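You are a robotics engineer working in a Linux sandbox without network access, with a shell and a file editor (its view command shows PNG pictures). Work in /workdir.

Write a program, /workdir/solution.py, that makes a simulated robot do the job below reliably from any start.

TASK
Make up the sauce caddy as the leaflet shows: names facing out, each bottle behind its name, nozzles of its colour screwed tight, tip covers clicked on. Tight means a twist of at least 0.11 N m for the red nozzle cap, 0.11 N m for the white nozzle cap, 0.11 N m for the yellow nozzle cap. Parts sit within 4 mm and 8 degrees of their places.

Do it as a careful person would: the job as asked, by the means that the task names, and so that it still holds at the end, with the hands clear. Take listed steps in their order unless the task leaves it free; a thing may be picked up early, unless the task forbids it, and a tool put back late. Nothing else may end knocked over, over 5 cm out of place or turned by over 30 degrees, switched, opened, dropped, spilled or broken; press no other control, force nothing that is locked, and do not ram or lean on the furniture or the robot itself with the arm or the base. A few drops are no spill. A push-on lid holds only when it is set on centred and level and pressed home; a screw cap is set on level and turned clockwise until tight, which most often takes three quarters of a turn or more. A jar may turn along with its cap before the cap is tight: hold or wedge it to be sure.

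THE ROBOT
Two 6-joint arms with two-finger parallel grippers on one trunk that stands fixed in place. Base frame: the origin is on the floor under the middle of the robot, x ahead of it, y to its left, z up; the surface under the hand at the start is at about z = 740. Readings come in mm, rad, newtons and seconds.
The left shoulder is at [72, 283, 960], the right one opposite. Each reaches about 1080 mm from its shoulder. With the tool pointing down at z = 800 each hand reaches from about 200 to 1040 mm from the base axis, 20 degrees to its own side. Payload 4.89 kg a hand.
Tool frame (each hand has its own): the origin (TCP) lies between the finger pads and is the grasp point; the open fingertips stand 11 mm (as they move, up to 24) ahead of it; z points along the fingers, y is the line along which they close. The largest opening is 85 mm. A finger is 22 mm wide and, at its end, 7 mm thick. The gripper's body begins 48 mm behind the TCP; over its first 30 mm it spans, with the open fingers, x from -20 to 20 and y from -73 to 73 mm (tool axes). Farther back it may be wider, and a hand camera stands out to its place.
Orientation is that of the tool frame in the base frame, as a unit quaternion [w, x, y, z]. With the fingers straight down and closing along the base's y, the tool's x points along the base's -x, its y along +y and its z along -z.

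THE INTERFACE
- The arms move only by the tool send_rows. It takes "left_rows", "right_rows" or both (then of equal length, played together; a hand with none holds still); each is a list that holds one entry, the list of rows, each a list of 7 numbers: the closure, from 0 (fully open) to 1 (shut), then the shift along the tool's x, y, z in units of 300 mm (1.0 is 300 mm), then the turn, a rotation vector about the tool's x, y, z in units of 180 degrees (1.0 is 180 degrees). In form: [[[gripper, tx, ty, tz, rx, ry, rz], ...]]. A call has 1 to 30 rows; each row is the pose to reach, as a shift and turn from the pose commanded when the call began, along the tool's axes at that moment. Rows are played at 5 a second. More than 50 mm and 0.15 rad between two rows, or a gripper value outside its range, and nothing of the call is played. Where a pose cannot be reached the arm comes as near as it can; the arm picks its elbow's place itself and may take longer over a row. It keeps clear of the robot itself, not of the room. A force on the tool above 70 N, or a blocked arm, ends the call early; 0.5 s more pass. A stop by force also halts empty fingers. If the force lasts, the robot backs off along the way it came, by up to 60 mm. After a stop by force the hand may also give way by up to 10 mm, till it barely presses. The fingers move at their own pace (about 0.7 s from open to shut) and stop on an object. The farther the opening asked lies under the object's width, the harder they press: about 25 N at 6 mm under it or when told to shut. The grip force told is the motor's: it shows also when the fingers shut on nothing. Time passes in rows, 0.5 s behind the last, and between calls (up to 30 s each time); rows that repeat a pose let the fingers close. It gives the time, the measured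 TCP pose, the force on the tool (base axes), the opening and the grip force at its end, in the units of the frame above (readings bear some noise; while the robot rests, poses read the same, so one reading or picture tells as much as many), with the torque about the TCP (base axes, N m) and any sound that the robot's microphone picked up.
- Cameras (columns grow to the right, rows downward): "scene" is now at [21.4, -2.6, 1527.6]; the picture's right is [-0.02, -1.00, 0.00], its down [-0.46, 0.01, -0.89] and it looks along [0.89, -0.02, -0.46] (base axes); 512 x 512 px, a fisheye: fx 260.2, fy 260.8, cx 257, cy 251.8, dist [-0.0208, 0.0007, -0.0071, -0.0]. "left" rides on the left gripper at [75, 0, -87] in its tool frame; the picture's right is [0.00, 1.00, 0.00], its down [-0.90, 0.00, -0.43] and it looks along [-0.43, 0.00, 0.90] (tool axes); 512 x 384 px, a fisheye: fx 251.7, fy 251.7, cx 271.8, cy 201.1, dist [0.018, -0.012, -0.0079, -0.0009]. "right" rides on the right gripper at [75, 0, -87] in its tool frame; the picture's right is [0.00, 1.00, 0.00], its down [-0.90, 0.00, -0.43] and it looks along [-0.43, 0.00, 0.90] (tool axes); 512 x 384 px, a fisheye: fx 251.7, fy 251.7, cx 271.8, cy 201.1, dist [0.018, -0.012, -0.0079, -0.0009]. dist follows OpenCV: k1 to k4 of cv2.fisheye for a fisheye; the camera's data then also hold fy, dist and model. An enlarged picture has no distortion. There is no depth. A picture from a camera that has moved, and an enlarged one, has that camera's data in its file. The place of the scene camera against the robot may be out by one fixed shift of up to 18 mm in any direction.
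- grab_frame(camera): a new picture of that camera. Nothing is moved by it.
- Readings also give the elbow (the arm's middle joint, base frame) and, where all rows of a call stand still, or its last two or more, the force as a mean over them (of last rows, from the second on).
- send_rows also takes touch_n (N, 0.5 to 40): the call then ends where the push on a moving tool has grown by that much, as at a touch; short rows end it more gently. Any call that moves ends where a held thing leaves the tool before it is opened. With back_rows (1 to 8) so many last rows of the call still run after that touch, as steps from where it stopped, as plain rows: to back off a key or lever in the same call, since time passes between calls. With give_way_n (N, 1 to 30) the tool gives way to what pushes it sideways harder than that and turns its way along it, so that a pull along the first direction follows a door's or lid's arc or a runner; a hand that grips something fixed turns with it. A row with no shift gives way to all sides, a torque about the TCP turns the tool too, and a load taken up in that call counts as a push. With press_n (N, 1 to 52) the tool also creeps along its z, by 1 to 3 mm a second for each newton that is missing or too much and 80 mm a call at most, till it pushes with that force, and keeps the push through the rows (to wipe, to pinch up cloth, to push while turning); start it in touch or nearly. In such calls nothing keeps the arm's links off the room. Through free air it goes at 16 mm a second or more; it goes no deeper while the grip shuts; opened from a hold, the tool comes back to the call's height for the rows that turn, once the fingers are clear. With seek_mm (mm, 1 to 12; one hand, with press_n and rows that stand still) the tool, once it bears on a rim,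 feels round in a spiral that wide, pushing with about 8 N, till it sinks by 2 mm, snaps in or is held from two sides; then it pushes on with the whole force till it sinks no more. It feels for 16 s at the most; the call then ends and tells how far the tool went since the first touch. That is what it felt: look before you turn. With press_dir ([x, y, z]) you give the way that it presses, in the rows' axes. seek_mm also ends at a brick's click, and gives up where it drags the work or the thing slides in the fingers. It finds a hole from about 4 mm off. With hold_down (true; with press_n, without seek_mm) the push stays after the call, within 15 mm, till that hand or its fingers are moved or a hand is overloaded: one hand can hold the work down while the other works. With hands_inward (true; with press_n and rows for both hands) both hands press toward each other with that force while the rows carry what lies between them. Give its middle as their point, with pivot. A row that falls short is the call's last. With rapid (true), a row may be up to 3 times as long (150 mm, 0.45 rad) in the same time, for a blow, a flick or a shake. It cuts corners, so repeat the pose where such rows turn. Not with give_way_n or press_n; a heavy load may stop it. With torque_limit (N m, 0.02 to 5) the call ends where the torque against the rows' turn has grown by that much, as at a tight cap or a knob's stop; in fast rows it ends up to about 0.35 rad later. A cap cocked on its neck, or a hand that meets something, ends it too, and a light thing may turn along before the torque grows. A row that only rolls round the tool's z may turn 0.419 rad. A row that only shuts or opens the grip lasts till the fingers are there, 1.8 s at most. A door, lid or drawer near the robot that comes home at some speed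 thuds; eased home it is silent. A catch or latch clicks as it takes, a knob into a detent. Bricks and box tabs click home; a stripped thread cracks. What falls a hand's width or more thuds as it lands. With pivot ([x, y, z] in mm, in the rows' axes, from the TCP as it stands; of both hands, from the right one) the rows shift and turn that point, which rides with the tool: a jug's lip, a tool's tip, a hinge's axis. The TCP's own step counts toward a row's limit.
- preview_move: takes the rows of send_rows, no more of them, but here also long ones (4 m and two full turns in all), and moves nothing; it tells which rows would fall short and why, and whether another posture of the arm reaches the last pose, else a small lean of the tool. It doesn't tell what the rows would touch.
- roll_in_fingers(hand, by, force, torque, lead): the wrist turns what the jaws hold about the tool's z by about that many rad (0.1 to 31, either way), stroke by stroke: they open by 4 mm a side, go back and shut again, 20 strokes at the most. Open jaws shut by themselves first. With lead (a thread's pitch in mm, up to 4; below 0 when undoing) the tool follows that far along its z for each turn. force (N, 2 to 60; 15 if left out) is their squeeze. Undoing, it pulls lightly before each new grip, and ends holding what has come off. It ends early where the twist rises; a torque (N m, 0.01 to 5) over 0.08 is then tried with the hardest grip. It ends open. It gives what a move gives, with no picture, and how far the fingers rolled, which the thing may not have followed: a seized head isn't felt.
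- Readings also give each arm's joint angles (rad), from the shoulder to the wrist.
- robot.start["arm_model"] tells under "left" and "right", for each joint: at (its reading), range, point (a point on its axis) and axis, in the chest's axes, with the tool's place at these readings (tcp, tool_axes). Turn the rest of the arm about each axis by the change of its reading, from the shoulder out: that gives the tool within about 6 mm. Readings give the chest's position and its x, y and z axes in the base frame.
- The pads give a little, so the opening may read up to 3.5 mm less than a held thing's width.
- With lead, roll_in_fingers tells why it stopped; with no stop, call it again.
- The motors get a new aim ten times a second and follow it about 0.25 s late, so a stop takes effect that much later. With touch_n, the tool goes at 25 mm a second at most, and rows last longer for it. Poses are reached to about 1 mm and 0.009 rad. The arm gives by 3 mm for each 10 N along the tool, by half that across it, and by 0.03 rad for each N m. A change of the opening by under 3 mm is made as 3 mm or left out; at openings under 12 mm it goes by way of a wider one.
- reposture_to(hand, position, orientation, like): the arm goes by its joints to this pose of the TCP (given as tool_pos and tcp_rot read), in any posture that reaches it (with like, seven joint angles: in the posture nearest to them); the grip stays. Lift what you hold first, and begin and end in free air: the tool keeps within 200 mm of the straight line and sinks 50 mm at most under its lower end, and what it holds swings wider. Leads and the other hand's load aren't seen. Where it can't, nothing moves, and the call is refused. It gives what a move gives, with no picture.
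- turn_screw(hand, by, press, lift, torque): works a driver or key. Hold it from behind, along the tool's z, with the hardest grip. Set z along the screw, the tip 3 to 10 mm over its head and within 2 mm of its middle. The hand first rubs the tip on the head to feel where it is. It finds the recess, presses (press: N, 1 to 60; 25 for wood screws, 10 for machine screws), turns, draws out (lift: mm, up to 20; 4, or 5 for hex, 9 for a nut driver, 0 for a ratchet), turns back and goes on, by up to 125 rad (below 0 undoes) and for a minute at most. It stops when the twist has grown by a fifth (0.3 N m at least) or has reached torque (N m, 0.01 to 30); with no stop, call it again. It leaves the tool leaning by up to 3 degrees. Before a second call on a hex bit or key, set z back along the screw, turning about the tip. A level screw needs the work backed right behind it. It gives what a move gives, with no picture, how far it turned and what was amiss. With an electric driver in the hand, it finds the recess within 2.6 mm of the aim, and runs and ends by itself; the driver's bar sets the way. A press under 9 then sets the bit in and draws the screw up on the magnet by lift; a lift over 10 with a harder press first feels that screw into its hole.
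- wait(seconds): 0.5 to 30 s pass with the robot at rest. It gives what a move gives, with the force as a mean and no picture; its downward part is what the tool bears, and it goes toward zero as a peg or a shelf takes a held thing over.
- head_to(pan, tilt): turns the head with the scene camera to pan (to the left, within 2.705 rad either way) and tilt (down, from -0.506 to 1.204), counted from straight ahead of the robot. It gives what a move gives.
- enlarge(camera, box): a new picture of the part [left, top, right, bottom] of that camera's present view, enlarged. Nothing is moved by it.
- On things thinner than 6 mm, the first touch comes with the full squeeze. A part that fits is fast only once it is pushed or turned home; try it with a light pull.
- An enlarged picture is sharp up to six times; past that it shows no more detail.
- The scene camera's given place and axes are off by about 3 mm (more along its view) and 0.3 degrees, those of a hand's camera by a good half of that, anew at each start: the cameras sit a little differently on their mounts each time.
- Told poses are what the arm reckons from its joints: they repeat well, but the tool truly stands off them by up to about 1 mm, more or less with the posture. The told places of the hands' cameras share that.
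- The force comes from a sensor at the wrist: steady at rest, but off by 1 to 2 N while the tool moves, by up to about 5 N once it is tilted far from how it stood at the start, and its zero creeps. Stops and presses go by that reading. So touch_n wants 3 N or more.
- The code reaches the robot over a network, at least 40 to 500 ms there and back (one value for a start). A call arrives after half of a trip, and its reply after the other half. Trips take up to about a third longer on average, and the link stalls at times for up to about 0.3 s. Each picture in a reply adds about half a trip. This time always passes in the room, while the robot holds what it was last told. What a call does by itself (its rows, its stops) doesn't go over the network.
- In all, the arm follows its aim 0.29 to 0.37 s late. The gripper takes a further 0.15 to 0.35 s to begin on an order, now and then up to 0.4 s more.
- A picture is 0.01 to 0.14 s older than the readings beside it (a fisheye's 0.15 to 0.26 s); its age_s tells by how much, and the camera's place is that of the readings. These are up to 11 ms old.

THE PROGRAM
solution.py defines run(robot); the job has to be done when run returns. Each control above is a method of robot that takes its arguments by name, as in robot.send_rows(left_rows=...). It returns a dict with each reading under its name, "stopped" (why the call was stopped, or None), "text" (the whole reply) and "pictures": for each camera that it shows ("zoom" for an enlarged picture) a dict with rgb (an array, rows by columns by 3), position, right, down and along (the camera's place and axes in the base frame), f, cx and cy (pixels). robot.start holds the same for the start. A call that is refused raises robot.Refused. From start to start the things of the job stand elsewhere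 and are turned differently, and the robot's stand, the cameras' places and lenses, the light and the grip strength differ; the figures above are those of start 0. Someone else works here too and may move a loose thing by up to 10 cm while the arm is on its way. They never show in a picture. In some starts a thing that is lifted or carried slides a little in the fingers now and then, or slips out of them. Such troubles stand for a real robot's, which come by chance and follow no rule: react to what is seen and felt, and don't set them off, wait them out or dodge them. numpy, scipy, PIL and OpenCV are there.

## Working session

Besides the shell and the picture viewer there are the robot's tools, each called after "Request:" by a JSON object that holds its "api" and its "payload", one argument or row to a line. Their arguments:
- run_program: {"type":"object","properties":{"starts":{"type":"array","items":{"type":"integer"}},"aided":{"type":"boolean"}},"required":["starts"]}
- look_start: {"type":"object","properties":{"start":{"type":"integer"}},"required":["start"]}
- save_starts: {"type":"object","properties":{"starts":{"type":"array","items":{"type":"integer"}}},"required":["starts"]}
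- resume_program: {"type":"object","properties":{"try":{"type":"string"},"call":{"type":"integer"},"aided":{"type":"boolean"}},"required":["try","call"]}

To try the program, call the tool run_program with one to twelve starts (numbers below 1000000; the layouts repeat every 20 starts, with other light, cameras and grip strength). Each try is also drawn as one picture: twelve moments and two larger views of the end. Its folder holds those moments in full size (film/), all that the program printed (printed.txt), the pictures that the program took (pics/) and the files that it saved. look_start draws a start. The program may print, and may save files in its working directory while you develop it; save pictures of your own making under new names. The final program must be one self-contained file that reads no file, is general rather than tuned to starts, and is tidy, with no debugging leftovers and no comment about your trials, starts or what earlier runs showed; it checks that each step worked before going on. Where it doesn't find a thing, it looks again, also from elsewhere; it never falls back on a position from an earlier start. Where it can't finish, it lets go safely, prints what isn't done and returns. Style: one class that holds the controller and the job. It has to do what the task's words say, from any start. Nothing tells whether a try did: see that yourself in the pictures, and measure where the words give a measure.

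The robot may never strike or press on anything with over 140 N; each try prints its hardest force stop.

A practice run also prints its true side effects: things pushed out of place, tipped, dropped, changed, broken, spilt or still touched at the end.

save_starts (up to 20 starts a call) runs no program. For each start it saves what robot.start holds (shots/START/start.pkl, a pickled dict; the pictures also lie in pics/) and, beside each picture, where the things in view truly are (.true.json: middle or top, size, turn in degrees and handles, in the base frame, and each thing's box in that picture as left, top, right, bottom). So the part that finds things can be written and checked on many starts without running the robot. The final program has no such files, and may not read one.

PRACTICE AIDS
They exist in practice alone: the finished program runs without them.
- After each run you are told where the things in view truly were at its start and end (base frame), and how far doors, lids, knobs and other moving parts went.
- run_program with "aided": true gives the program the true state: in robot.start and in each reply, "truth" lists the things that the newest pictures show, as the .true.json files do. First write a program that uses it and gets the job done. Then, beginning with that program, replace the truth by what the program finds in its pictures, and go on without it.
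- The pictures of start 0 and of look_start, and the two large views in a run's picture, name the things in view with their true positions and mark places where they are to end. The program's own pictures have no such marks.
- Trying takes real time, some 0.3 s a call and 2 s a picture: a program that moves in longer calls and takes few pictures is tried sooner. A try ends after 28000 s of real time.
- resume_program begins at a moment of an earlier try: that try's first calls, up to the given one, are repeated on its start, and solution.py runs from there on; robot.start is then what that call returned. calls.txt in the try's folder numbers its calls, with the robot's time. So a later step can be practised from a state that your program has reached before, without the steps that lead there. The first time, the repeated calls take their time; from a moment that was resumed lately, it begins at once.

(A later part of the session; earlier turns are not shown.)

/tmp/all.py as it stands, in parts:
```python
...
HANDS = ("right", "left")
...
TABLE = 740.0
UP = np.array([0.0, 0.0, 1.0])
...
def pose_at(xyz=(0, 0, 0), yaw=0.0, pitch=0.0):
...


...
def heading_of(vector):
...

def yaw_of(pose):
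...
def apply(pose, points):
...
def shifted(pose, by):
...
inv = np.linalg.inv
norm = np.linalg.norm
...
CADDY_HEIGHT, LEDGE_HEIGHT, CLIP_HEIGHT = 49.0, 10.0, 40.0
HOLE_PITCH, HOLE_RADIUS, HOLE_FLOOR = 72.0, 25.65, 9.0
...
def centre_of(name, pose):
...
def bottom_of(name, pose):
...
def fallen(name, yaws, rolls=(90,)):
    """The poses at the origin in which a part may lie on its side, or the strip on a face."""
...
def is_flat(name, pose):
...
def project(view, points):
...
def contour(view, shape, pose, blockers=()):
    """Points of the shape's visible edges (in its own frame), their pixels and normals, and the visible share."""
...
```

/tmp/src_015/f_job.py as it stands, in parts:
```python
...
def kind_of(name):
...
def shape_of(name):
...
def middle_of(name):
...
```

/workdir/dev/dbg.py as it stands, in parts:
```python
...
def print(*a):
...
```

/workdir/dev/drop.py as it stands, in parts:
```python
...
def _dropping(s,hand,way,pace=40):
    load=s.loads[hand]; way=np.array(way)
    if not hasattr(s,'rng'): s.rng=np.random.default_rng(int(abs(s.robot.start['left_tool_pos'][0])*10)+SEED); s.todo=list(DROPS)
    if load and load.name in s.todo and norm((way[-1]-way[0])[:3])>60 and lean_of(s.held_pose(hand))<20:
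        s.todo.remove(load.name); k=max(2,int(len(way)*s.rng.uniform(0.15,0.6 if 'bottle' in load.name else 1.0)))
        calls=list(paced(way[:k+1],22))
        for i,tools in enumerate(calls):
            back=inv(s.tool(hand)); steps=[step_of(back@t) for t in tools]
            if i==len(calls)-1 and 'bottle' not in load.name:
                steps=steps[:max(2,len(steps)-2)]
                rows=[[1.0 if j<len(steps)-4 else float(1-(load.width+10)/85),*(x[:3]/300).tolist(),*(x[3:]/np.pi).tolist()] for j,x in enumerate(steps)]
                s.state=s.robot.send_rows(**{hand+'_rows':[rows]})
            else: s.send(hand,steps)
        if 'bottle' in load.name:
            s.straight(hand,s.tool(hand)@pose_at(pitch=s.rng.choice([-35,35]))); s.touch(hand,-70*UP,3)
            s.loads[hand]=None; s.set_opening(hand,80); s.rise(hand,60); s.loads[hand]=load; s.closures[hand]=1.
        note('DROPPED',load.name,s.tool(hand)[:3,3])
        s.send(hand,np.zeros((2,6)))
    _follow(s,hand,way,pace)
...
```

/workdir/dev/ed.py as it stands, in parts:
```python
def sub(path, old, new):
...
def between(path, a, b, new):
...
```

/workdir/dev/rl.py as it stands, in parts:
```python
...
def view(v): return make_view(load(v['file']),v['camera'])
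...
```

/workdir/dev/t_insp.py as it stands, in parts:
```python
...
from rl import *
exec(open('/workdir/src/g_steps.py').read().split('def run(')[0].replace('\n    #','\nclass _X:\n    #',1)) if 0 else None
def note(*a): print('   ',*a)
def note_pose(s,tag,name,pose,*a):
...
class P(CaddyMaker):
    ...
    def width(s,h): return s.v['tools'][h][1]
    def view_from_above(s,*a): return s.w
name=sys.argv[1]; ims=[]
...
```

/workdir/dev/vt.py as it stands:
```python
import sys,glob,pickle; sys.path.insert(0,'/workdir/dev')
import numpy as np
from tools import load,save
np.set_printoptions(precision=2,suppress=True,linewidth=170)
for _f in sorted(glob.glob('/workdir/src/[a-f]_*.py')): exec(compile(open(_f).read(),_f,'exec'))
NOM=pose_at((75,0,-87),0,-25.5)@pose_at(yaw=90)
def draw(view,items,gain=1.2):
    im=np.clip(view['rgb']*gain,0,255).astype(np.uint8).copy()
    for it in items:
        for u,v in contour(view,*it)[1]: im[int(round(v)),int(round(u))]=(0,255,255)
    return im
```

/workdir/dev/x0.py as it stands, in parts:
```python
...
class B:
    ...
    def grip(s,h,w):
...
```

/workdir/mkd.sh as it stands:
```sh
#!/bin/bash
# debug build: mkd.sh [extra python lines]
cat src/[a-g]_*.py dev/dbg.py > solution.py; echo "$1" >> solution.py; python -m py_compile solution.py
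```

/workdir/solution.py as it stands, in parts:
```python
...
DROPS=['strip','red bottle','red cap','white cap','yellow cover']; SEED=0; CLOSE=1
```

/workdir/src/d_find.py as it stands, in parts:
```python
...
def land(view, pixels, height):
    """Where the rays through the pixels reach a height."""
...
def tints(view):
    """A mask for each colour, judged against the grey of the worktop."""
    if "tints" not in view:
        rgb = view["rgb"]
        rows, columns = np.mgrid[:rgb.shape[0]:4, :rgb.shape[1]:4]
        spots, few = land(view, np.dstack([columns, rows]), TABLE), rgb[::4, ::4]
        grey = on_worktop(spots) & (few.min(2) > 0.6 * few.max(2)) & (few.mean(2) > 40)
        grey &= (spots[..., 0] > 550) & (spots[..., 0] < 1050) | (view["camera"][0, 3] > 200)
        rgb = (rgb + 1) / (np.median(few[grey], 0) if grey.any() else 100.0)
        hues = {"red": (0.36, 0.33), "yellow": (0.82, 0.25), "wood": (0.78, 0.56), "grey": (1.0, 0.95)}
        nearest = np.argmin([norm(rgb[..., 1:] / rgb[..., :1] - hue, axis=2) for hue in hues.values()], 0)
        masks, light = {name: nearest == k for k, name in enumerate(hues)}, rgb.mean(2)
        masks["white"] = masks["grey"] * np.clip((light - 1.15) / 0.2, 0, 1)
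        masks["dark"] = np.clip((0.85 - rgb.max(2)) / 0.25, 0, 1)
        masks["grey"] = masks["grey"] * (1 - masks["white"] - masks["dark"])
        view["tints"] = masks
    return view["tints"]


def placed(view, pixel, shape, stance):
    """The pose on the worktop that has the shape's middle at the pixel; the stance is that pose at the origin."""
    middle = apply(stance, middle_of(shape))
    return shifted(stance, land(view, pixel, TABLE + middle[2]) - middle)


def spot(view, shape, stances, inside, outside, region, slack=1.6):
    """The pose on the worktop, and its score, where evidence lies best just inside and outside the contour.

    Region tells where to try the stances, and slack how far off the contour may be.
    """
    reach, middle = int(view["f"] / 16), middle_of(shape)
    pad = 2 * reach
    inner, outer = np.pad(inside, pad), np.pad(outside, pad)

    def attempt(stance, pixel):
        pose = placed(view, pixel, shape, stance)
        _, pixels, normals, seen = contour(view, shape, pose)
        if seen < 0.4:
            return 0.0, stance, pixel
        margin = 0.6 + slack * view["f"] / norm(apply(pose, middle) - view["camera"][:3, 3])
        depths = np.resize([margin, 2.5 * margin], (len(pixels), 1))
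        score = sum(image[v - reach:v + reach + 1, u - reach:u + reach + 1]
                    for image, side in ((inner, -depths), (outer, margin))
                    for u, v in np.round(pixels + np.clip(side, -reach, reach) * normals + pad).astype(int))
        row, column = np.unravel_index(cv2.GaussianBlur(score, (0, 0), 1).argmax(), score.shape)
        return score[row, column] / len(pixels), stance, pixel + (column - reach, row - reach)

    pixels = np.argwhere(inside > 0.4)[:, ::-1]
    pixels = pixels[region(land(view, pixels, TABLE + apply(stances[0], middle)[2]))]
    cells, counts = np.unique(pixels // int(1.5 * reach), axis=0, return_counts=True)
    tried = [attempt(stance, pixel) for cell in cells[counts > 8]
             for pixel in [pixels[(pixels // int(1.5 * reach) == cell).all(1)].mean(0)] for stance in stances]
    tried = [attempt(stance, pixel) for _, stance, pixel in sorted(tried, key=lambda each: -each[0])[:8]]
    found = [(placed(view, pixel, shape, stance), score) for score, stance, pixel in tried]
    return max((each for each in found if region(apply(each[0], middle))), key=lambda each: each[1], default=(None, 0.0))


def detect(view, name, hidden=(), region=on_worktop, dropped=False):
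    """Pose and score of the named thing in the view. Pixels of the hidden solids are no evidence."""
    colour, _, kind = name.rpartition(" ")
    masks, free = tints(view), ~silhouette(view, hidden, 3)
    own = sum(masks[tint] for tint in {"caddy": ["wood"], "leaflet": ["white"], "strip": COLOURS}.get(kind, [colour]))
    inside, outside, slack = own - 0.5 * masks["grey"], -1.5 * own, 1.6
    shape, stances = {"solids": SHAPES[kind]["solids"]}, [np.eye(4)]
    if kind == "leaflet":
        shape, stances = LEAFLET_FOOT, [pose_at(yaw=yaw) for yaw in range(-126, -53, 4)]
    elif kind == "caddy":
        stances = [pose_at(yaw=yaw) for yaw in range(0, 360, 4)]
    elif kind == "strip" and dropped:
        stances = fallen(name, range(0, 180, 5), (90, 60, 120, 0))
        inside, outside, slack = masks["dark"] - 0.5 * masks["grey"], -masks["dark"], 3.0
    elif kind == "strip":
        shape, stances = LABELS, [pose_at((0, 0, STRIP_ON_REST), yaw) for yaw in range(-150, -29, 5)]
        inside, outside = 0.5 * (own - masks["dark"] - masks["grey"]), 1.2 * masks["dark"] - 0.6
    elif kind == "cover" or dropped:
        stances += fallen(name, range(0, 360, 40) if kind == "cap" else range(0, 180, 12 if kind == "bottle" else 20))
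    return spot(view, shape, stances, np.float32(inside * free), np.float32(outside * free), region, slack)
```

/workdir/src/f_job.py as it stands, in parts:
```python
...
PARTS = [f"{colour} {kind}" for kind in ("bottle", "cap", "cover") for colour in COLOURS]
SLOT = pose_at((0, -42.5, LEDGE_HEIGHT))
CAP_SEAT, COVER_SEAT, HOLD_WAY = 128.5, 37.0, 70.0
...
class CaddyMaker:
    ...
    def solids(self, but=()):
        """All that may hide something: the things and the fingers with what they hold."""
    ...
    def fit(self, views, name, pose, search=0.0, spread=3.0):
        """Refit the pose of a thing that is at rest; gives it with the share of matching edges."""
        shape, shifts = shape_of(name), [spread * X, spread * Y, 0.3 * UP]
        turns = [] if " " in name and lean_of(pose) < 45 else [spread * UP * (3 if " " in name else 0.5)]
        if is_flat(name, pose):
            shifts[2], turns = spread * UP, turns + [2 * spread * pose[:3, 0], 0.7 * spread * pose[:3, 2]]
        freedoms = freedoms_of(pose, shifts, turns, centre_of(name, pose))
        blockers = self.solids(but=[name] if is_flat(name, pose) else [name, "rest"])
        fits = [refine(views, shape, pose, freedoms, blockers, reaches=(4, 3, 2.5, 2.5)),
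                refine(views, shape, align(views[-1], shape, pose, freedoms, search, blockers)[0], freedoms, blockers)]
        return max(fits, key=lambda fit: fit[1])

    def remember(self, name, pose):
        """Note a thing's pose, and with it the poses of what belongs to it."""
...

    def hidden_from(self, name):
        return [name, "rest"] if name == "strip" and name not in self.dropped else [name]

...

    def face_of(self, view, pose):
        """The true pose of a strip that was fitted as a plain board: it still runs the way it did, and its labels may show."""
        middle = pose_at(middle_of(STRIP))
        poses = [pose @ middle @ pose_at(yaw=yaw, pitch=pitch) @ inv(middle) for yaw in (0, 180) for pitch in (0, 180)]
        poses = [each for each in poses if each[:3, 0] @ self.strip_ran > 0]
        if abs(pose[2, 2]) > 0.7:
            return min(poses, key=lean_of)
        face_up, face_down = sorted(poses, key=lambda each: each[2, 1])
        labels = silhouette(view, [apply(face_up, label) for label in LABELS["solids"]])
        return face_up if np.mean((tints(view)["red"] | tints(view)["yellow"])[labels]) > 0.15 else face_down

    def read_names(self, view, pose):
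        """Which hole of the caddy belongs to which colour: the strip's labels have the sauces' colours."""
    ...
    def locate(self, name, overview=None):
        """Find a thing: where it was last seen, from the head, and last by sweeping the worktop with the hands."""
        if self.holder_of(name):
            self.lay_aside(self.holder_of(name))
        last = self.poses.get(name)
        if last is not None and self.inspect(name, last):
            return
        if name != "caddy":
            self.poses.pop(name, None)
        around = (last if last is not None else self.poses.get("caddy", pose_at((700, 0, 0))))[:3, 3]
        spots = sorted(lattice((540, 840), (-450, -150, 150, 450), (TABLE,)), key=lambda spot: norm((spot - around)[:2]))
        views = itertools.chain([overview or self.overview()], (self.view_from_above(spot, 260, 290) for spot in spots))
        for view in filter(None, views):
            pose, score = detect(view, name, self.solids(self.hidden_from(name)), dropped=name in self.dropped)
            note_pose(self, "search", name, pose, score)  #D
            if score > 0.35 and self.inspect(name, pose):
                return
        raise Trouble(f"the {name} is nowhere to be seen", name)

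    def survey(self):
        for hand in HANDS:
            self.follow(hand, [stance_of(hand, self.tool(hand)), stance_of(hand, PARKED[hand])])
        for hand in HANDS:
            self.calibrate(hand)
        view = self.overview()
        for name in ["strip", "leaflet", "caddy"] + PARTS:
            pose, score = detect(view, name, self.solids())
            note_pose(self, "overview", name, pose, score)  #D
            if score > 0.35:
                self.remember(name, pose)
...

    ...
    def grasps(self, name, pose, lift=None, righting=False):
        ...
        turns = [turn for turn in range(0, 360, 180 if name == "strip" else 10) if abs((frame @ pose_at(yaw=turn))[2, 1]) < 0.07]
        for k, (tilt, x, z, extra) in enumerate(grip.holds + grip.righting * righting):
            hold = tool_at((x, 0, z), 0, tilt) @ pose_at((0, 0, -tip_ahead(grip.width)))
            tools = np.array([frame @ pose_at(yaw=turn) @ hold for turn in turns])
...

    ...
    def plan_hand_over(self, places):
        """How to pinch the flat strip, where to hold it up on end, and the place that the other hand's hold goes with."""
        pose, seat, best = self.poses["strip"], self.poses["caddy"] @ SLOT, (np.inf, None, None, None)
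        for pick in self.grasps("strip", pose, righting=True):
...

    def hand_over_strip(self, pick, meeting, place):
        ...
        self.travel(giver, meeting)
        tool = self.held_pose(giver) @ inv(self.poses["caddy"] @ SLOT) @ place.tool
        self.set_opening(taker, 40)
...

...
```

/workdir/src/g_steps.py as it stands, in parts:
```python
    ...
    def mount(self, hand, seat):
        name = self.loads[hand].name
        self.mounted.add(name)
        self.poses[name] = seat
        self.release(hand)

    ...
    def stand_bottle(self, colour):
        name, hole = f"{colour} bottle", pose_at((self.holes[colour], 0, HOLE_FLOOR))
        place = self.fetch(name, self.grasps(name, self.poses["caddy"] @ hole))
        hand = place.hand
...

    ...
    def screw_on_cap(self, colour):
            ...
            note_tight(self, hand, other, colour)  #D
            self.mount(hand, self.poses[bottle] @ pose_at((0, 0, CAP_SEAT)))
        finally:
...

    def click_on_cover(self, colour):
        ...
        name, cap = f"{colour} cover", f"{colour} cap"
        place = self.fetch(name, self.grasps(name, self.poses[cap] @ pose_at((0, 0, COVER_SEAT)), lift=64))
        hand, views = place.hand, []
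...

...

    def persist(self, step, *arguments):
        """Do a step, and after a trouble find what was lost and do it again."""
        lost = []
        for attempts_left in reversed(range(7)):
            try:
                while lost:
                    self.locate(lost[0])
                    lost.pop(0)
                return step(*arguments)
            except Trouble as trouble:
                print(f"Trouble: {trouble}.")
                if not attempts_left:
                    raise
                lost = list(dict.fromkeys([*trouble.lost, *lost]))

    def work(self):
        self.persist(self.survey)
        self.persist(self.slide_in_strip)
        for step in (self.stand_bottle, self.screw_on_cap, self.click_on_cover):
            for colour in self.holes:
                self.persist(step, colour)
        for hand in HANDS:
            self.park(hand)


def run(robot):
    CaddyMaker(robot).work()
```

View /workdir/v/m.png

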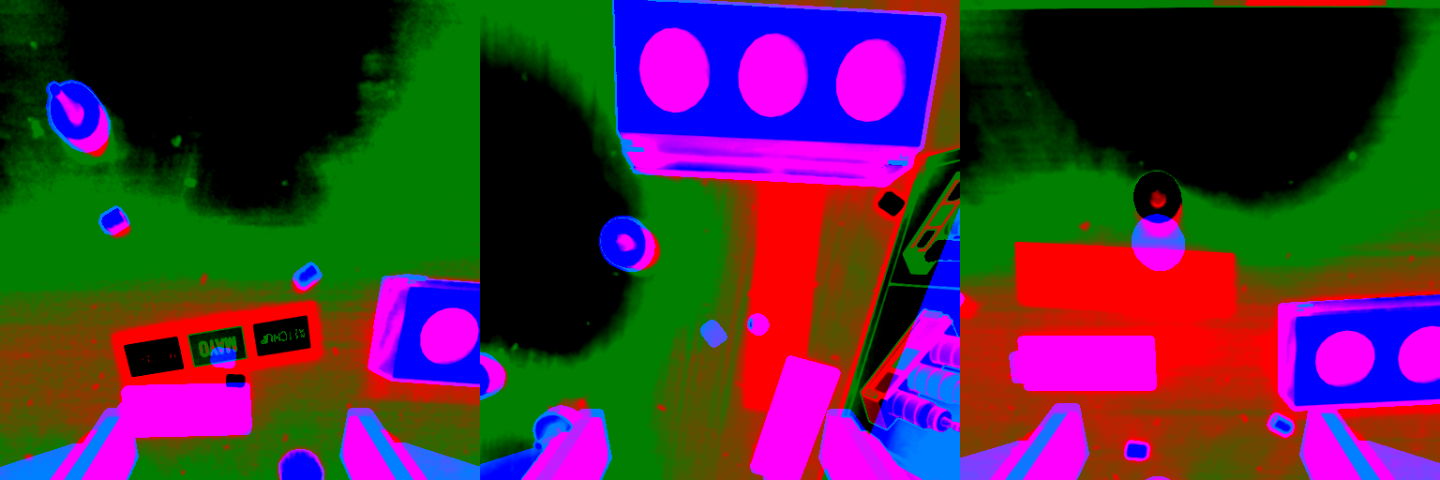

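```bash
cd /workdir; cat dev/ed.py; python - <<'E'
import sys; sys.path.insert(0,'dev')
from ed import *
sub('src/d_find.py','''        masks["dark"] = np.clip((0.85 - rgb.max(2)) / 0.25, 0, 1)
        masks["grey"] = masks["grey"] * (1 - masks["white"] - masks["dark"])
''','''        masks["dark"] = np.clip((0.85 - rgb.max(2)) / 0.25, 0, 1)
        masks["grey"] = masks["grey"] * (1 - masks["white"] - masks["dark"])
        around = cv2.medianBlur(np.uint8(view["rgb"].max(2)), 201)
        masks["darker"] = np.clip((0.78 - view["rgb"].max(2) / (around + 1.0)) / 0.2, 0, 1)
''')
sub('src/d_find.py','''masks["dark"] - 0.5 * masks["grey"], -masks["dark"], 3.0''','''masks["darker"], -masks["darker"], 2.4''')
E
python dev/t_insp.py strip 016_start3:51 016_start8:54 016_start4:56 016_start5:53 016_start7:53 016_start9:53 015_start6:48
```

```text
def sub(path, old, new):
    path='/workdir/src/'+path if '/' not in path else path
    s=open(path).read(); assert s.count(old)==1,(path,old[:70],s.count(old)); open(path,'w').write(s.replace(old,new))
def between(path, a, b, new):
    path='/workdir/src/'+path if '/' not in path else path
    s=open(path).read(); assert s.count(a)==1,(a,s.count(a)); i=s.index(a); j=s.index(b,i) if b else len(s); open(path,'w').write(s[:i]+new+s[j:])
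016_start3:51
    inspect [ 640.1 -281.7  739.6] x 99.0 lean 90 0.81 [0.99 0.97 0.95 0.84] TRUE ([640.0, -282.0, 742.0], -81.0, 90)
    -> True 4.2s y axis [ 0.   -0.01 -1.  ] z [0.99 0.16 0.  ]
016_start8:54
    inspect [824.3 -54.9 740.8] x 96.4 lean 102 0.69 [0.93 0.93 0.92 0.91] TRUE ([824.0, -62.0, 755.0], -84.0, 73)
    -> True 5.9s y axis [0.21 0.06 0.98] z [-0.97 -0.1   0.21]
016_start4:56
    inspect [ 650.7 -329.3  740.9] x 87.3 lean 89 0.73 [1.   1.   0.99 0.84] TRUE ([651.0, -330.0, 742.0], -93.0, 90)
    -> True 5.1s y axis [-0.03 -0.01  1.  ] z [-1.    0.05 -0.03]
016_start5:53
    inspect [ 693.5 -264.6  742.8] x 91.7 lean 86 0.79 [1.   1.   1.   0.88] TRUE ([693.0, -264.0, 742.0], -88.0, 90)
    -> True 4.7s y axis [-0.07 -0.03  1.  ] z [-1.   -0.03 -0.07]
016_start7:53
    inspect [842.4 -64.9 736.4] x 95.1 lean 96 0.64 [0.96 0.94 0.93 0.86] TRUE ([840.0, -66.0, 747.0], -85.0, 100)
    -> True 5.5s y axis [-0.1   0.02 -0.99] z [ 0.99  0.09 -0.1 ]
016_start9:53
    inspect [ 742.9 -176.9  739.9] x 70.3 lean 84 0.98 [1.   0.98 0.94 0.86] TRUE ([743.0, -177.0, 742.0], -110.0, 90)
    -> True 6.0s y axis [-0.11  0.03  0.99] z [-0.93  0.34 -0.11]
015_start6:48
    inspect [783.8 -88.8 748.5] x 75.8 lean 73 0.68 [1.   1.   1.   0.78] TRUE ([783.0, -90.0, 749.0], -104.0, 106)
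    -> True 6.4s y axis [-0.27  0.08  0.96] z [-0.93  0.23 -0.29]
```

```bash
cd /workdir; python - <<'E'
import sys; sys.path.insert(0,'dev')
from ed import *
between('d_find.py','def placed(','    reach, middle = int(view','''def placed(view, pixel, shape, stance, caddy=None):
    """The pose that has the shape's middle at the pixel: on the caddy if that is given and there, else on the worktop.

    The stance is that pose at the origin.
    """
    middle = apply(stance, middle_of(shape))
    raised = land(view, pixel, TABLE + CADDY_HEIGHT + middle[2])
    if caddy is not None and (np.abs(apply(inv(caddy), raised)[:2]) < (115, 40)).all():
        return shifted(stance, raised - middle)
    return shifted(stance, land(view, pixel, TABLE + middle[2]) - middle)


def spot(view, shape, stances, inside, outside, region, slack, caddy):
    """The pose, and its score, where evidence lies best just inside and outside the contour.

    Region tells where to try the stances, and slack how far off the contour may be.
    """
''')
sub('d_find.py','pose = placed(view, pixel, shape, stance)\n','pose = placed(view, pixel, shape, stance, caddy)\n')
sub('d_find.py','found = [(placed(view, pixel, shape, stance), score)','found = [(placed(view, pixel, shape, stance, caddy), score)')
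sub('d_find.py','''def detect(view, name, hidden=(), region=on_worktop, dropped=False):
    """Pose and score of the named thing in the view. Pixels of the hidden solids are no evidence."""
''','''def detect(view, name, hidden=(), region=on_worktop, dropped=False, caddy=None):
    """Pose and score of the named thing in the view. Pixels of the hidden solids are no evidence."""
''')
sub('d_find.py','region, slack)','region, slack, caddy)')
between('f_job.py','    def hidden_from(','    def face_of(','''    def seat_of(self, name):
        """Where a part belongs, if what takes it is ready."""
        colour, _, kind = name.rpartition(" ")
        base, place = {"strip": ("caddy", SLOT),
                       "bottle": ("caddy", pose_at((self.holes.get(colour, 0), 0, HOLE_FLOOR))),
                       "cap": (f"{colour} bottle", pose_at((0, 0, CAP_SEAT))),
                       "cover": (f"{colour} cap", pose_at((0, 0, COVER_SEAT)))}[kind]
        return self.poses[base] @ place

    def beside(self, name):
        """The thing, and what it may lie on: these do not hide it."""
        if name not in self.dropped:
            return [name, "rest"] if name == "strip" else [name]
        return [name] if name == "strip" else [name, "rest", "caddy"]

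    def detect(self, view, name, region=on_worktop):
        dropped = name in self.dropped
        return detect(view, name, self.solids(self.beside(name)), region, dropped, self.poses["caddy"] if dropped else None)

    def lies_of(self, view, name, pose):
        """The poses in which a thing may be that was detected at this one."""
        dropped, pixel = name in self.dropped, project(view, centre_of(name, pose))
        if name == "caddy":
            return [pose, pose @ pose_at(yaw=180)]
        if not dropped and kind_of(name) != "cover":
            return [pose]
        if name == "strip":
            yaw = heading_of(pose[:3, 0])
            stances = [pose_at(yaw=yaw)] + fallen(name, [yaw], range(30, 151, 15))
            stances += [shifted(stance, 9 * UP) for stance in stances[4:7]]
        else:
            stances = [np.eye(4)] + fallen(name, yaw_of(pose) + np.arange(0, 360, 30))
        return [placed(view, pixel, shape_of(name), stance, self.poses["caddy"] if dropped else None) for stance in stances]

    def inspect(self, name, guess):
        """Look for a thing round a pose with a hand's camera, and measure it; tells whether it is there."""
        kind, point, but, dropped = kind_of(name), centre_of(name, guess), self.beside(name), name in self.dropped
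        sides = {"caddy": [-guess[:3, 1], guess[:3, 1]], "strip": [-guess[:3, 1]]}.get(kind, ())
        distance, radius, slant = {"caddy": (190, 190, 20), "strip": (170, 170, 30), "bottle": (170, 130, 5)}.get(kind, (110, 75, 0))
        if dropped and kind == "strip":
            sides, distance, slant = (), 200, -12
        views = [self.view_from_above(point, distance, radius, slant, but, sides)]
        if views[0] is None:
            return False
        pose, score = self.detect(views[0], name, lambda spots: norm((spots - point)[..., :2], axis=-1) < radius)
        if score < 0.35:
            note("inspect", name, "not seen", score)  #D
            return False
        if dropped and kind == "strip":
            point, across = centre_of(name, pose), np.cross(pose[:3, 0], UP)
            side = across * np.sign(across @ (point - views[0]["camera"][:3, 3]))
            views[:0] = filter(None, [self.view_from_above(point, 150, 135, 10, but, [side])])
        fits = [self.fit(views, name, option, search=8) for option in self.lies_of(views[-1], name, pose)]
        pose, match = max(fits, key=lambda fit: fit[1])
        note_pose(self, "inspect", name, pose, score, np.sort([f[1] for f in fits])[::-1][:4])  #D
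        if match < 0.5:
            return False
        if kind == "strip" and dropped:
            pose = self.face_of(views[-1], shifted(pose, max(0, TABLE - bottom_of(name, pose)) * UP))
        elif kind == "strip":
            self.read_names(views[0], pose)
        self.remember(name, pose)
        return True

    def on_its_seat(self, name):
        """Whether a part that was lost over its place has fallen onto it."""
        seat = shifted(self.seat_of(name), 6 * (kind_of(name) == "cap") * UP)
        view = self.view_from_above(centre_of(name, seat), 130, 25 + middle_of(shape_of(name))[2], 20)
        pose, match = self.fit([view], name, seat, search=3, spread=1.0) if view else (seat, 0)
        note_pose(self, "on seat", name, pose, match)  #D
        if match > 0.75:
            self.remember(name, pose)
        return match > 0.75

''')
sub('f_job.py','''        if last is not None and self.inspect(name, last):
            return
''','''        if name in self.dropped and last is not None and norm((last - self.seat_of(name))[:2, 3]) < 15 and self.on_its_seat(name):
            return
        if last is not None and self.inspect(name, last):
            return
''')
sub('f_job.py','''detect(view, name, self.solids(self.hidden_from(name)), dropped=name in self.dropped)''','self.detect(view, name)')
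sub('f_job.py','''            pose, score = detect(view, name, self.solids())
''','''            pose, score = self.detect(view, name)
''')
sub('f_job.py','''blockers = self.solids(but=[name] if is_flat(name, pose) else [name, "rest"])''','''blockers = self.solids(but=self.beside(name) if name in self.dropped else [name, "rest"])''')
sub('f_job.py','''        for k, (tilt, x, z, extra) in enumerate(grip.holds + grip.righting * righting):
''','''        for k, (tilt, x, z, extra) in enumerate(grip.holds + grip.righting * righting if turns else []):
''')
sub('f_job.py','''        """Where a part belongs, if what takes it is ready."""\n''','')
sub('f_job.py','''        pose, seat, best = self.poses["strip"], self.poses["caddy"] @ SLOT, (''','''        pose, seat, best = self.poses["strip"], self.seat_of("strip"), (''')
sub('f_job.py','''inv(self.poses["caddy"] @ SLOT) @ place.tool''','''inv(self.seat_of("strip")) @ place.tool''')
s=open('src/g_steps.py').read()
s=s.replace('self.poses["caddy"] @ SLOT','self.seat_of("strip")')
s=s.replace('''name, hole = f"{colour} bottle", pose_at((self.holes[colour], 0, HOLE_FLOOR))''','''name = f"{colour} bottle"''').replace('self.poses["caddy"] @ hole','self.seat_of(name)')
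s=s.replace('self.poses[bottle] @ pose_at((0, 0, CAP_SEAT))','self.seat_of(name)').replace('self.poses[cap] @ pose_at((0, 0, COVER_SEAT))','self.seat_of(name)')
open('src/g_steps.py','w').write(s)
between('g_steps.py','    def persist(',None,'''    def persist(self, step, *arguments):
        """Do a step, and after a trouble find what was lost and do it again."""
        lost, troubles = [], []
        while True:
            try:
                while lost:
                    self.locate(lost[0])
                    lost.pop(0)
                return step(*arguments)
            except Trouble as trouble:
                print(f"Trouble: {trouble}.")
                troubles.append(str(trouble))
                if len(troubles) > 9 or troubles.count(str(trouble)) > 3:
                    raise
                lost = list(dict.fromkeys([*trouble.lost, *lost]))

    def clear_hands(self):
        """Lay down what is still held, and take the arms away."""
        for action in (self.lay_aside, self.park):
            for hand in HANDS:
                try:
                    if self.loads[hand] or action == self.park:
                        action(hand)
                except (Trouble, self.robot.Refused) as trouble:
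                    print(f"Trouble: {trouble}.")

    def work(self):
        try:
            self.persist(self.survey)
            self.persist(self.slide_in_strip)
            for step in (self.stand_bottle, self.screw_on_cap, self.click_on_cover):
                for colour in self.holes:
                    self.persist(step, colour)
        except (Trouble, self.robot.Refused) as trouble:
            print(f"Giving up: {trouble}.")
        self.clear_hands()
        missing = [name for name in ["strip"] + PARTS if name not in self.mounted]
        print(f"Not done: {', '.join(missing)}." if missing else "The caddy is made up.")


def run(robot):
    CaddyMaker(robot).work()
''')
E
sed -i 's/    def view_from_above(s,\*a): return s.w/    def view_from_above(s,*a): return s.w/' dev/t_insp.py
python dev/t_insp.py strip 016_start3:51 016_start8:54 016_start4:56 016_start5:53 016_start7:53 016_start9:53 015_start6:48; cat dev/mock.py; cat dev/mockall.sh
```

```text
016_start3:51
    inspect [ 640.2 -281.5  739.3] x 99.0 lean 91 0.81 [0.98 0.97 0.96 0.95] TRUE ([640.0, -282.0, 742.0], -81.0, 90)
    -> True 4.6s y axis [-0.01 -0.01 -1.  ] z [ 0.99  0.16 -0.01]
016_start8:54
    inspect [823.2 -62.6 752.6] x 96.3 lean 108 0.69 [0.93 0.93 0.93 0.93] TRUE ([824.0, -62.0, 755.0], -84.0, 73)
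    -> True 6.0s y axis [0.3  0.08 0.95] z [-0.95 -0.09  0.3 ]
016_start4:56
    inspect [ 650.7 -329.4  741.2] x 87.3 lean 87 0.73 [1. 1. 1. 1.] TRUE ([651.0, -330.0, 742.0], -93.0, 90)
    -> True 5.5s y axis [-0.06 -0.01  1.  ] z [-1.    0.05 -0.06]
016_start5:53
    inspect [ 693.5 -264.7  743. ] x 91.7 lean 86 0.79 [1. 1. 1. 1.] TRUE ([693.0, -264.0, 742.0], -88.0, 90)
    -> True 5.0s y axis [-0.08 -0.03  1.  ] z [-1.   -0.03 -0.08]
016_start7:53
    inspect [842.6 -64.7 735.7] x 95.0 lean 96 0.64 [0.95 0.94 0.93 0.93] TRUE ([840.0, -66.0, 747.0], -85.0, 100)
    -> True 5.9s y axis [-0.1   0.01 -0.99] z [ 0.99  0.09 -0.1 ]
016_start9:53
    inspect [ 743.  -176.8  739.3] x 70.3 lean 87 0.98 [1.   1.   0.94 0.94] TRUE ([743.0, -177.0, 742.0], -110.0, 90)
    -> True 6.5s y axis [-0.05  0.02  1.  ] z [-0.94  0.34 -0.05]
015_start6:48
    inspect [783.8 -88.9 748.4] x 75.9 lean 74 0.68 [1. 1. 1. 1.] TRUE ([783.0, -90.0, 749.0], -104.0, 106)
    -> True 7.0s y axis [-0.27  0.08  0.96] z [-0.93  0.23 -0.28]
import sys,glob,time,pickle; sys.path.insert(0,'/workdir/dev')
import numpy as np
np.set_printoptions(precision=0,suppress=True,linewidth=200)
src=''.join(open(f).read() for f in sorted(glob.glob('/workdir/src/[a-g]_*.py')))
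exec(compile(src,'/tmp/all.py','exec')); open('/tmp/all.py','w').write(src)
import sv
V='-v' in sys.argv
LOG=[]
def note(*a):
    if V and a[0] in('fetch','relay','plans','hand over','shunt'): print('   ',*a)
    if a[0]=='shunt': LOG.append('draw '+a[1])
    if a[0]=='relay' and '-f' not in sys.argv: LOG.append('relay '+a[1])
    if a[0]=='fetch' and 7<a[2]<np.inf: LOG.append('cost %s %.0f'%(a[1],a[2]))
def _no(*a): pass
note_pose=note_reply=note_view=note_close=note_tight=_no
class R:
    start={}
    def wait(s,**k): return {'stopped':None}
class M(CaddyMaker):
    def __init__(s,T):
        super().__init__(R()); s.t={h:PARKED[h].copy() for h in HANDS}; s.w={h:85. for h in HANDS}; s.T=T; s.calls=0; s.rows=0; s.state={'stopped':None,'left_ft_torque':[0,0,0],'right_ft_torque':[0,0,0]}; s.turn=0
    def tool(s,h): return s.t[h].copy()
    def width(s,h): return s.w[h]
    def send(s,h,steps,**o):
        s.calls+=1; s.rows+=len(steps)+3; assert 1<=len(steps)<=30,len(steps)
        P=[np.eye(4)]+[nudge(x) for x in steps]
        for a,b in zip(P,P[1:]):
            d=step_of(inv(a)@b); assert norm(d[:3])<=50 and (norm(d[3:])<=.15 or norm(d[:5])<1e-6 and abs(d[5])<.419),d
        st,_=posture(h,np.array([s.t[h]@p for p in P[1:]]))
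        if np.isinf(st).any(): LOG.append('OUT:'+sys._getframe(2).f_code.co_name)
        s.t[h]=s.t[h]@P[-1]
        if 'torque_limit' in o:
            s.turn+=sum(step_of(inv(a)@b)[5] for a,b in zip(P,P[1:]))
            if s.turn>12.5: s.turn=0; return 'torque'
    def tighten(s,h,i): return True
    def follow(s,h,way,pace=40):
        if pace<10: return super().follow(h,way,pace)
        T=np.concatenate(list(paced(way,8))); o=other_hand(h); ob=s.balls(o,s.tool(o)[None],s.width(o),s.loads[o])[1][0]
        st,g,z=s.room(h,T,s.width(h),s.loads[h],others=ob)
        if g.min()<min(8,g[0],g[-1])-2 or z.min()<10: LOG.append('TIGHT %.0f z%.0f %s'%(g.min(),z.min(),s.loads[h] and s.loads[h].name))
        if V and s.loads[h]: print('   carry',s.loads[h].name,z[::4])
        super().follow(h,way)
    def touch(s,h,by,force,pace=4.):
        if s.loads[h]: by=by*(1-(6 if norm(by)<17 else 5)/norm(by))
        s.state['heard']='snap'
        s.straight(h,shifted(s.tool(h),by),max(pace,norm(by)/25)); return bool(s.loads[h])
    def set_opening(s,h,o):
        s.calls+=1
        if o==0:
            f=sys._getframe(1); o={'hold_bottle':50,'hand_over_strip':4}.get(f.f_code.co_name,41.5)
            if f.f_code.co_name=='pick': o=f.f_locals['grip'].width
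        s.w[h]=o
    def look(s,*a): return None
    def fit(s,v,n,p,**k): return p,1.
    def refit_load(s,*a): pass
    def locate(s,n,*a):
        if s.holder_of(n): s.lay_aside(s.holder_of(n))
        P=s.poses[n]
        if kind_of(n)=='cap' and lean_of(P)<50: s.poses[n]=pose_at((*centre_of(n,P)[:2],TABLE))
        kind=kind_of(n); d,r,sl={"caddy": (190, 190, 0), "strip": (170, 170, 30), "bottle": (170, 130, 5)}.get(kind, (110, 75, 0))
        t=dict(s.t); s.view_from_above(centre_of(n,s.poses[n]),d,r,sl,[n])
        if all(np.allclose(t[h],s.t[h]) for h in HANDS): LOG.append('NOVIEW '+n)
    def survey(s):
        for n,p in s.T.items(): s.remember(n,p)
        for n,p in FALL.items(): s.dropped.add(n); s.poses[n]=p
        s.holes=dict(red=-72,white=0,yellow=72)
        for n in sorted(['strip','caddy']+PARTS,key=lambda n:-s.poses[n][1,3]): s.locate(n)
def layout(i):
    d,T=sv.truth(i); T={sv.short(n):sv.tpose(t) for n,t in T.items()}
    if 'leaflet' not in T:
        v=join_views([make_view(p,camera_of(p)) for p in sv.tiles(d)]); P,_=detect(v,'leaflet'); S,_=detect(v,'strip'); T['leaflet']=shifted(P,(T['strip']-S)[:3,3])
    return T
import os
if not os.path.exists('/workdir/dev/layouts.pkl'): pickle.dump([layout(i) for i in range(20)],open('/workdir/dev/layouts.pkl','wb'))
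LAY=pickle.load(open('/workdir/dev/layouts.pkl','rb'))
def randlay(i):
    g=np.random.default_rng(i); T={k:v.copy() for k,v in LAY[i%20].items()}
    T['rest']=shifted(T['strip'],-8*UP)
    def ok(n,P):
        b=load_balls(shape_of(n),P)[None]; c=P[:3,3]
        return 430<c[0]<(850 if n=='caddy' else 985) and abs(c[1])<(160 if n=='caddy' else 560) and all(gap_to(b,shape_of(o),p)[0]>30 for o,p in T.items() if o!=n)
    for n in ['caddy']+PARTS:
        for _ in range(30):
            d=g.uniform(-70,70,2); P=pose_at(T[n][:3,3]+(*d,0),g.uniform(0,360) if n!='caddy' or i%2 else g.uniform(-20,20))@pose_at(-T[n][:3,3])@T[n]
            if ok(n,P): T[n]=P; break
    del T['rest']; return T
FALL={}
def fall(i,T):
    g=np.random.default_rng(i+1000); FALL.clear(); T=dict(T); T['rest']=shifted(T['strip'],-8*UP)
    for n in ['strip',COLOURS[i%3]+' bottle',COLOURS[i%3]+' cap',COLOURS[(i+1)%3]+' cap']:
        for _ in range(200):
            u=g.uniform(0,1); c=u*T[n][:2,3]+(1-u)*T['caddy'][:2,3]+g.normal(0,50,2); st=fallen(n,[g.uniform(0,360)],(90,-90,75)); S=st[g.integers(len(st))]
            P=shifted(S,np.r_[c-centre_of(n,S)[:2],TABLE]); b=load_balls(shape_of(n),P)[None]
            if all(gap_to(b,shape_of(o),p)[0]>3 for o,p in T.items() if o!=n): FALL[n]=T[n]=P; break
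def go(tag,T):
    if '-f' in sys.argv: fall(tag,T)
    LOG.clear(); m=M(T); t0=time.time()
    try: m.work(); r='ok'
    except Trouble as e: r='FAIL caddy %s %.0f'%(T['caddy'][:2,3],yaw_of(T['caddy']))
    print(tag,r,m.calls,'calls %ds cpu %ds'%(m.rows/5,time.time()-t0),*sorted(set(LOG)),sep=' | ',flush=True)
if __name__=='__main__':
    for i in [int(a) for a in sys.argv[1:] if a[0]!='-']: go(i,LAY[i] if i<20 else randlay(i))
#!/bin/bash
cd /workdir; export OMP_NUM_THREADS=1 OPENBLAS_NUM_THREADS=1
python dev/mock.py 0 1 2 3 4 5 6 7 8 9 $@ > /tmp/m0.txt 2>&1 &  python dev/mock.py 10 11 12 13 14 15 16 17 18 19 $@ > /tmp/m1.txt 2>&1; wait; cat /tmp/m0.txt /tmp/m1.txt | uniq
```

```bash
cd /workdir; python - <<'E'
import sys; sys.path.insert(0,'dev')
from ed import *
sub('g_steps.py','''        self.mounted.add(name)
''','''        self.mounted.add(name)
        self.dropped.discard(name)
''')
sub('dev/mock.py',"""    try: m.work(); r='ok'
    except Trouble as e: r='FAIL caddy %s %.0f'%(T['caddy'][:2,3],yaw_of(T['caddy']))
""","""    m.work(); r='ok' if len(m.mounted)==10 else 'FAIL caddy %s %.0f'%(T['caddy'][:2,3],yaw_of(T['caddy']))
""")
sub('dev/mock.py',"    start={}\n","    start={}\n    class Refused(Exception): pass\n")
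sub('dev/drop.py',"s.todo=list(DROPS)","s.todo=[d for d in DROPS if d!='strip' or s.rng.uniform()<PSTRIP]")
E
python dev/mock.py 3 8 -f; ./mkd.sh "$(cat dev/drop.py)
DROPS=['strip','red bottle','red cap','white cap','yellow cover']; SEED=0; CLOSE=1; PSTRIP=0.65"
```

```text
The caddy is made up.
3 | ok | 289 | calls 534s cpu 17s
The caddy is made up.
8 | ok | 301 | calls 530s cpu 19s
```

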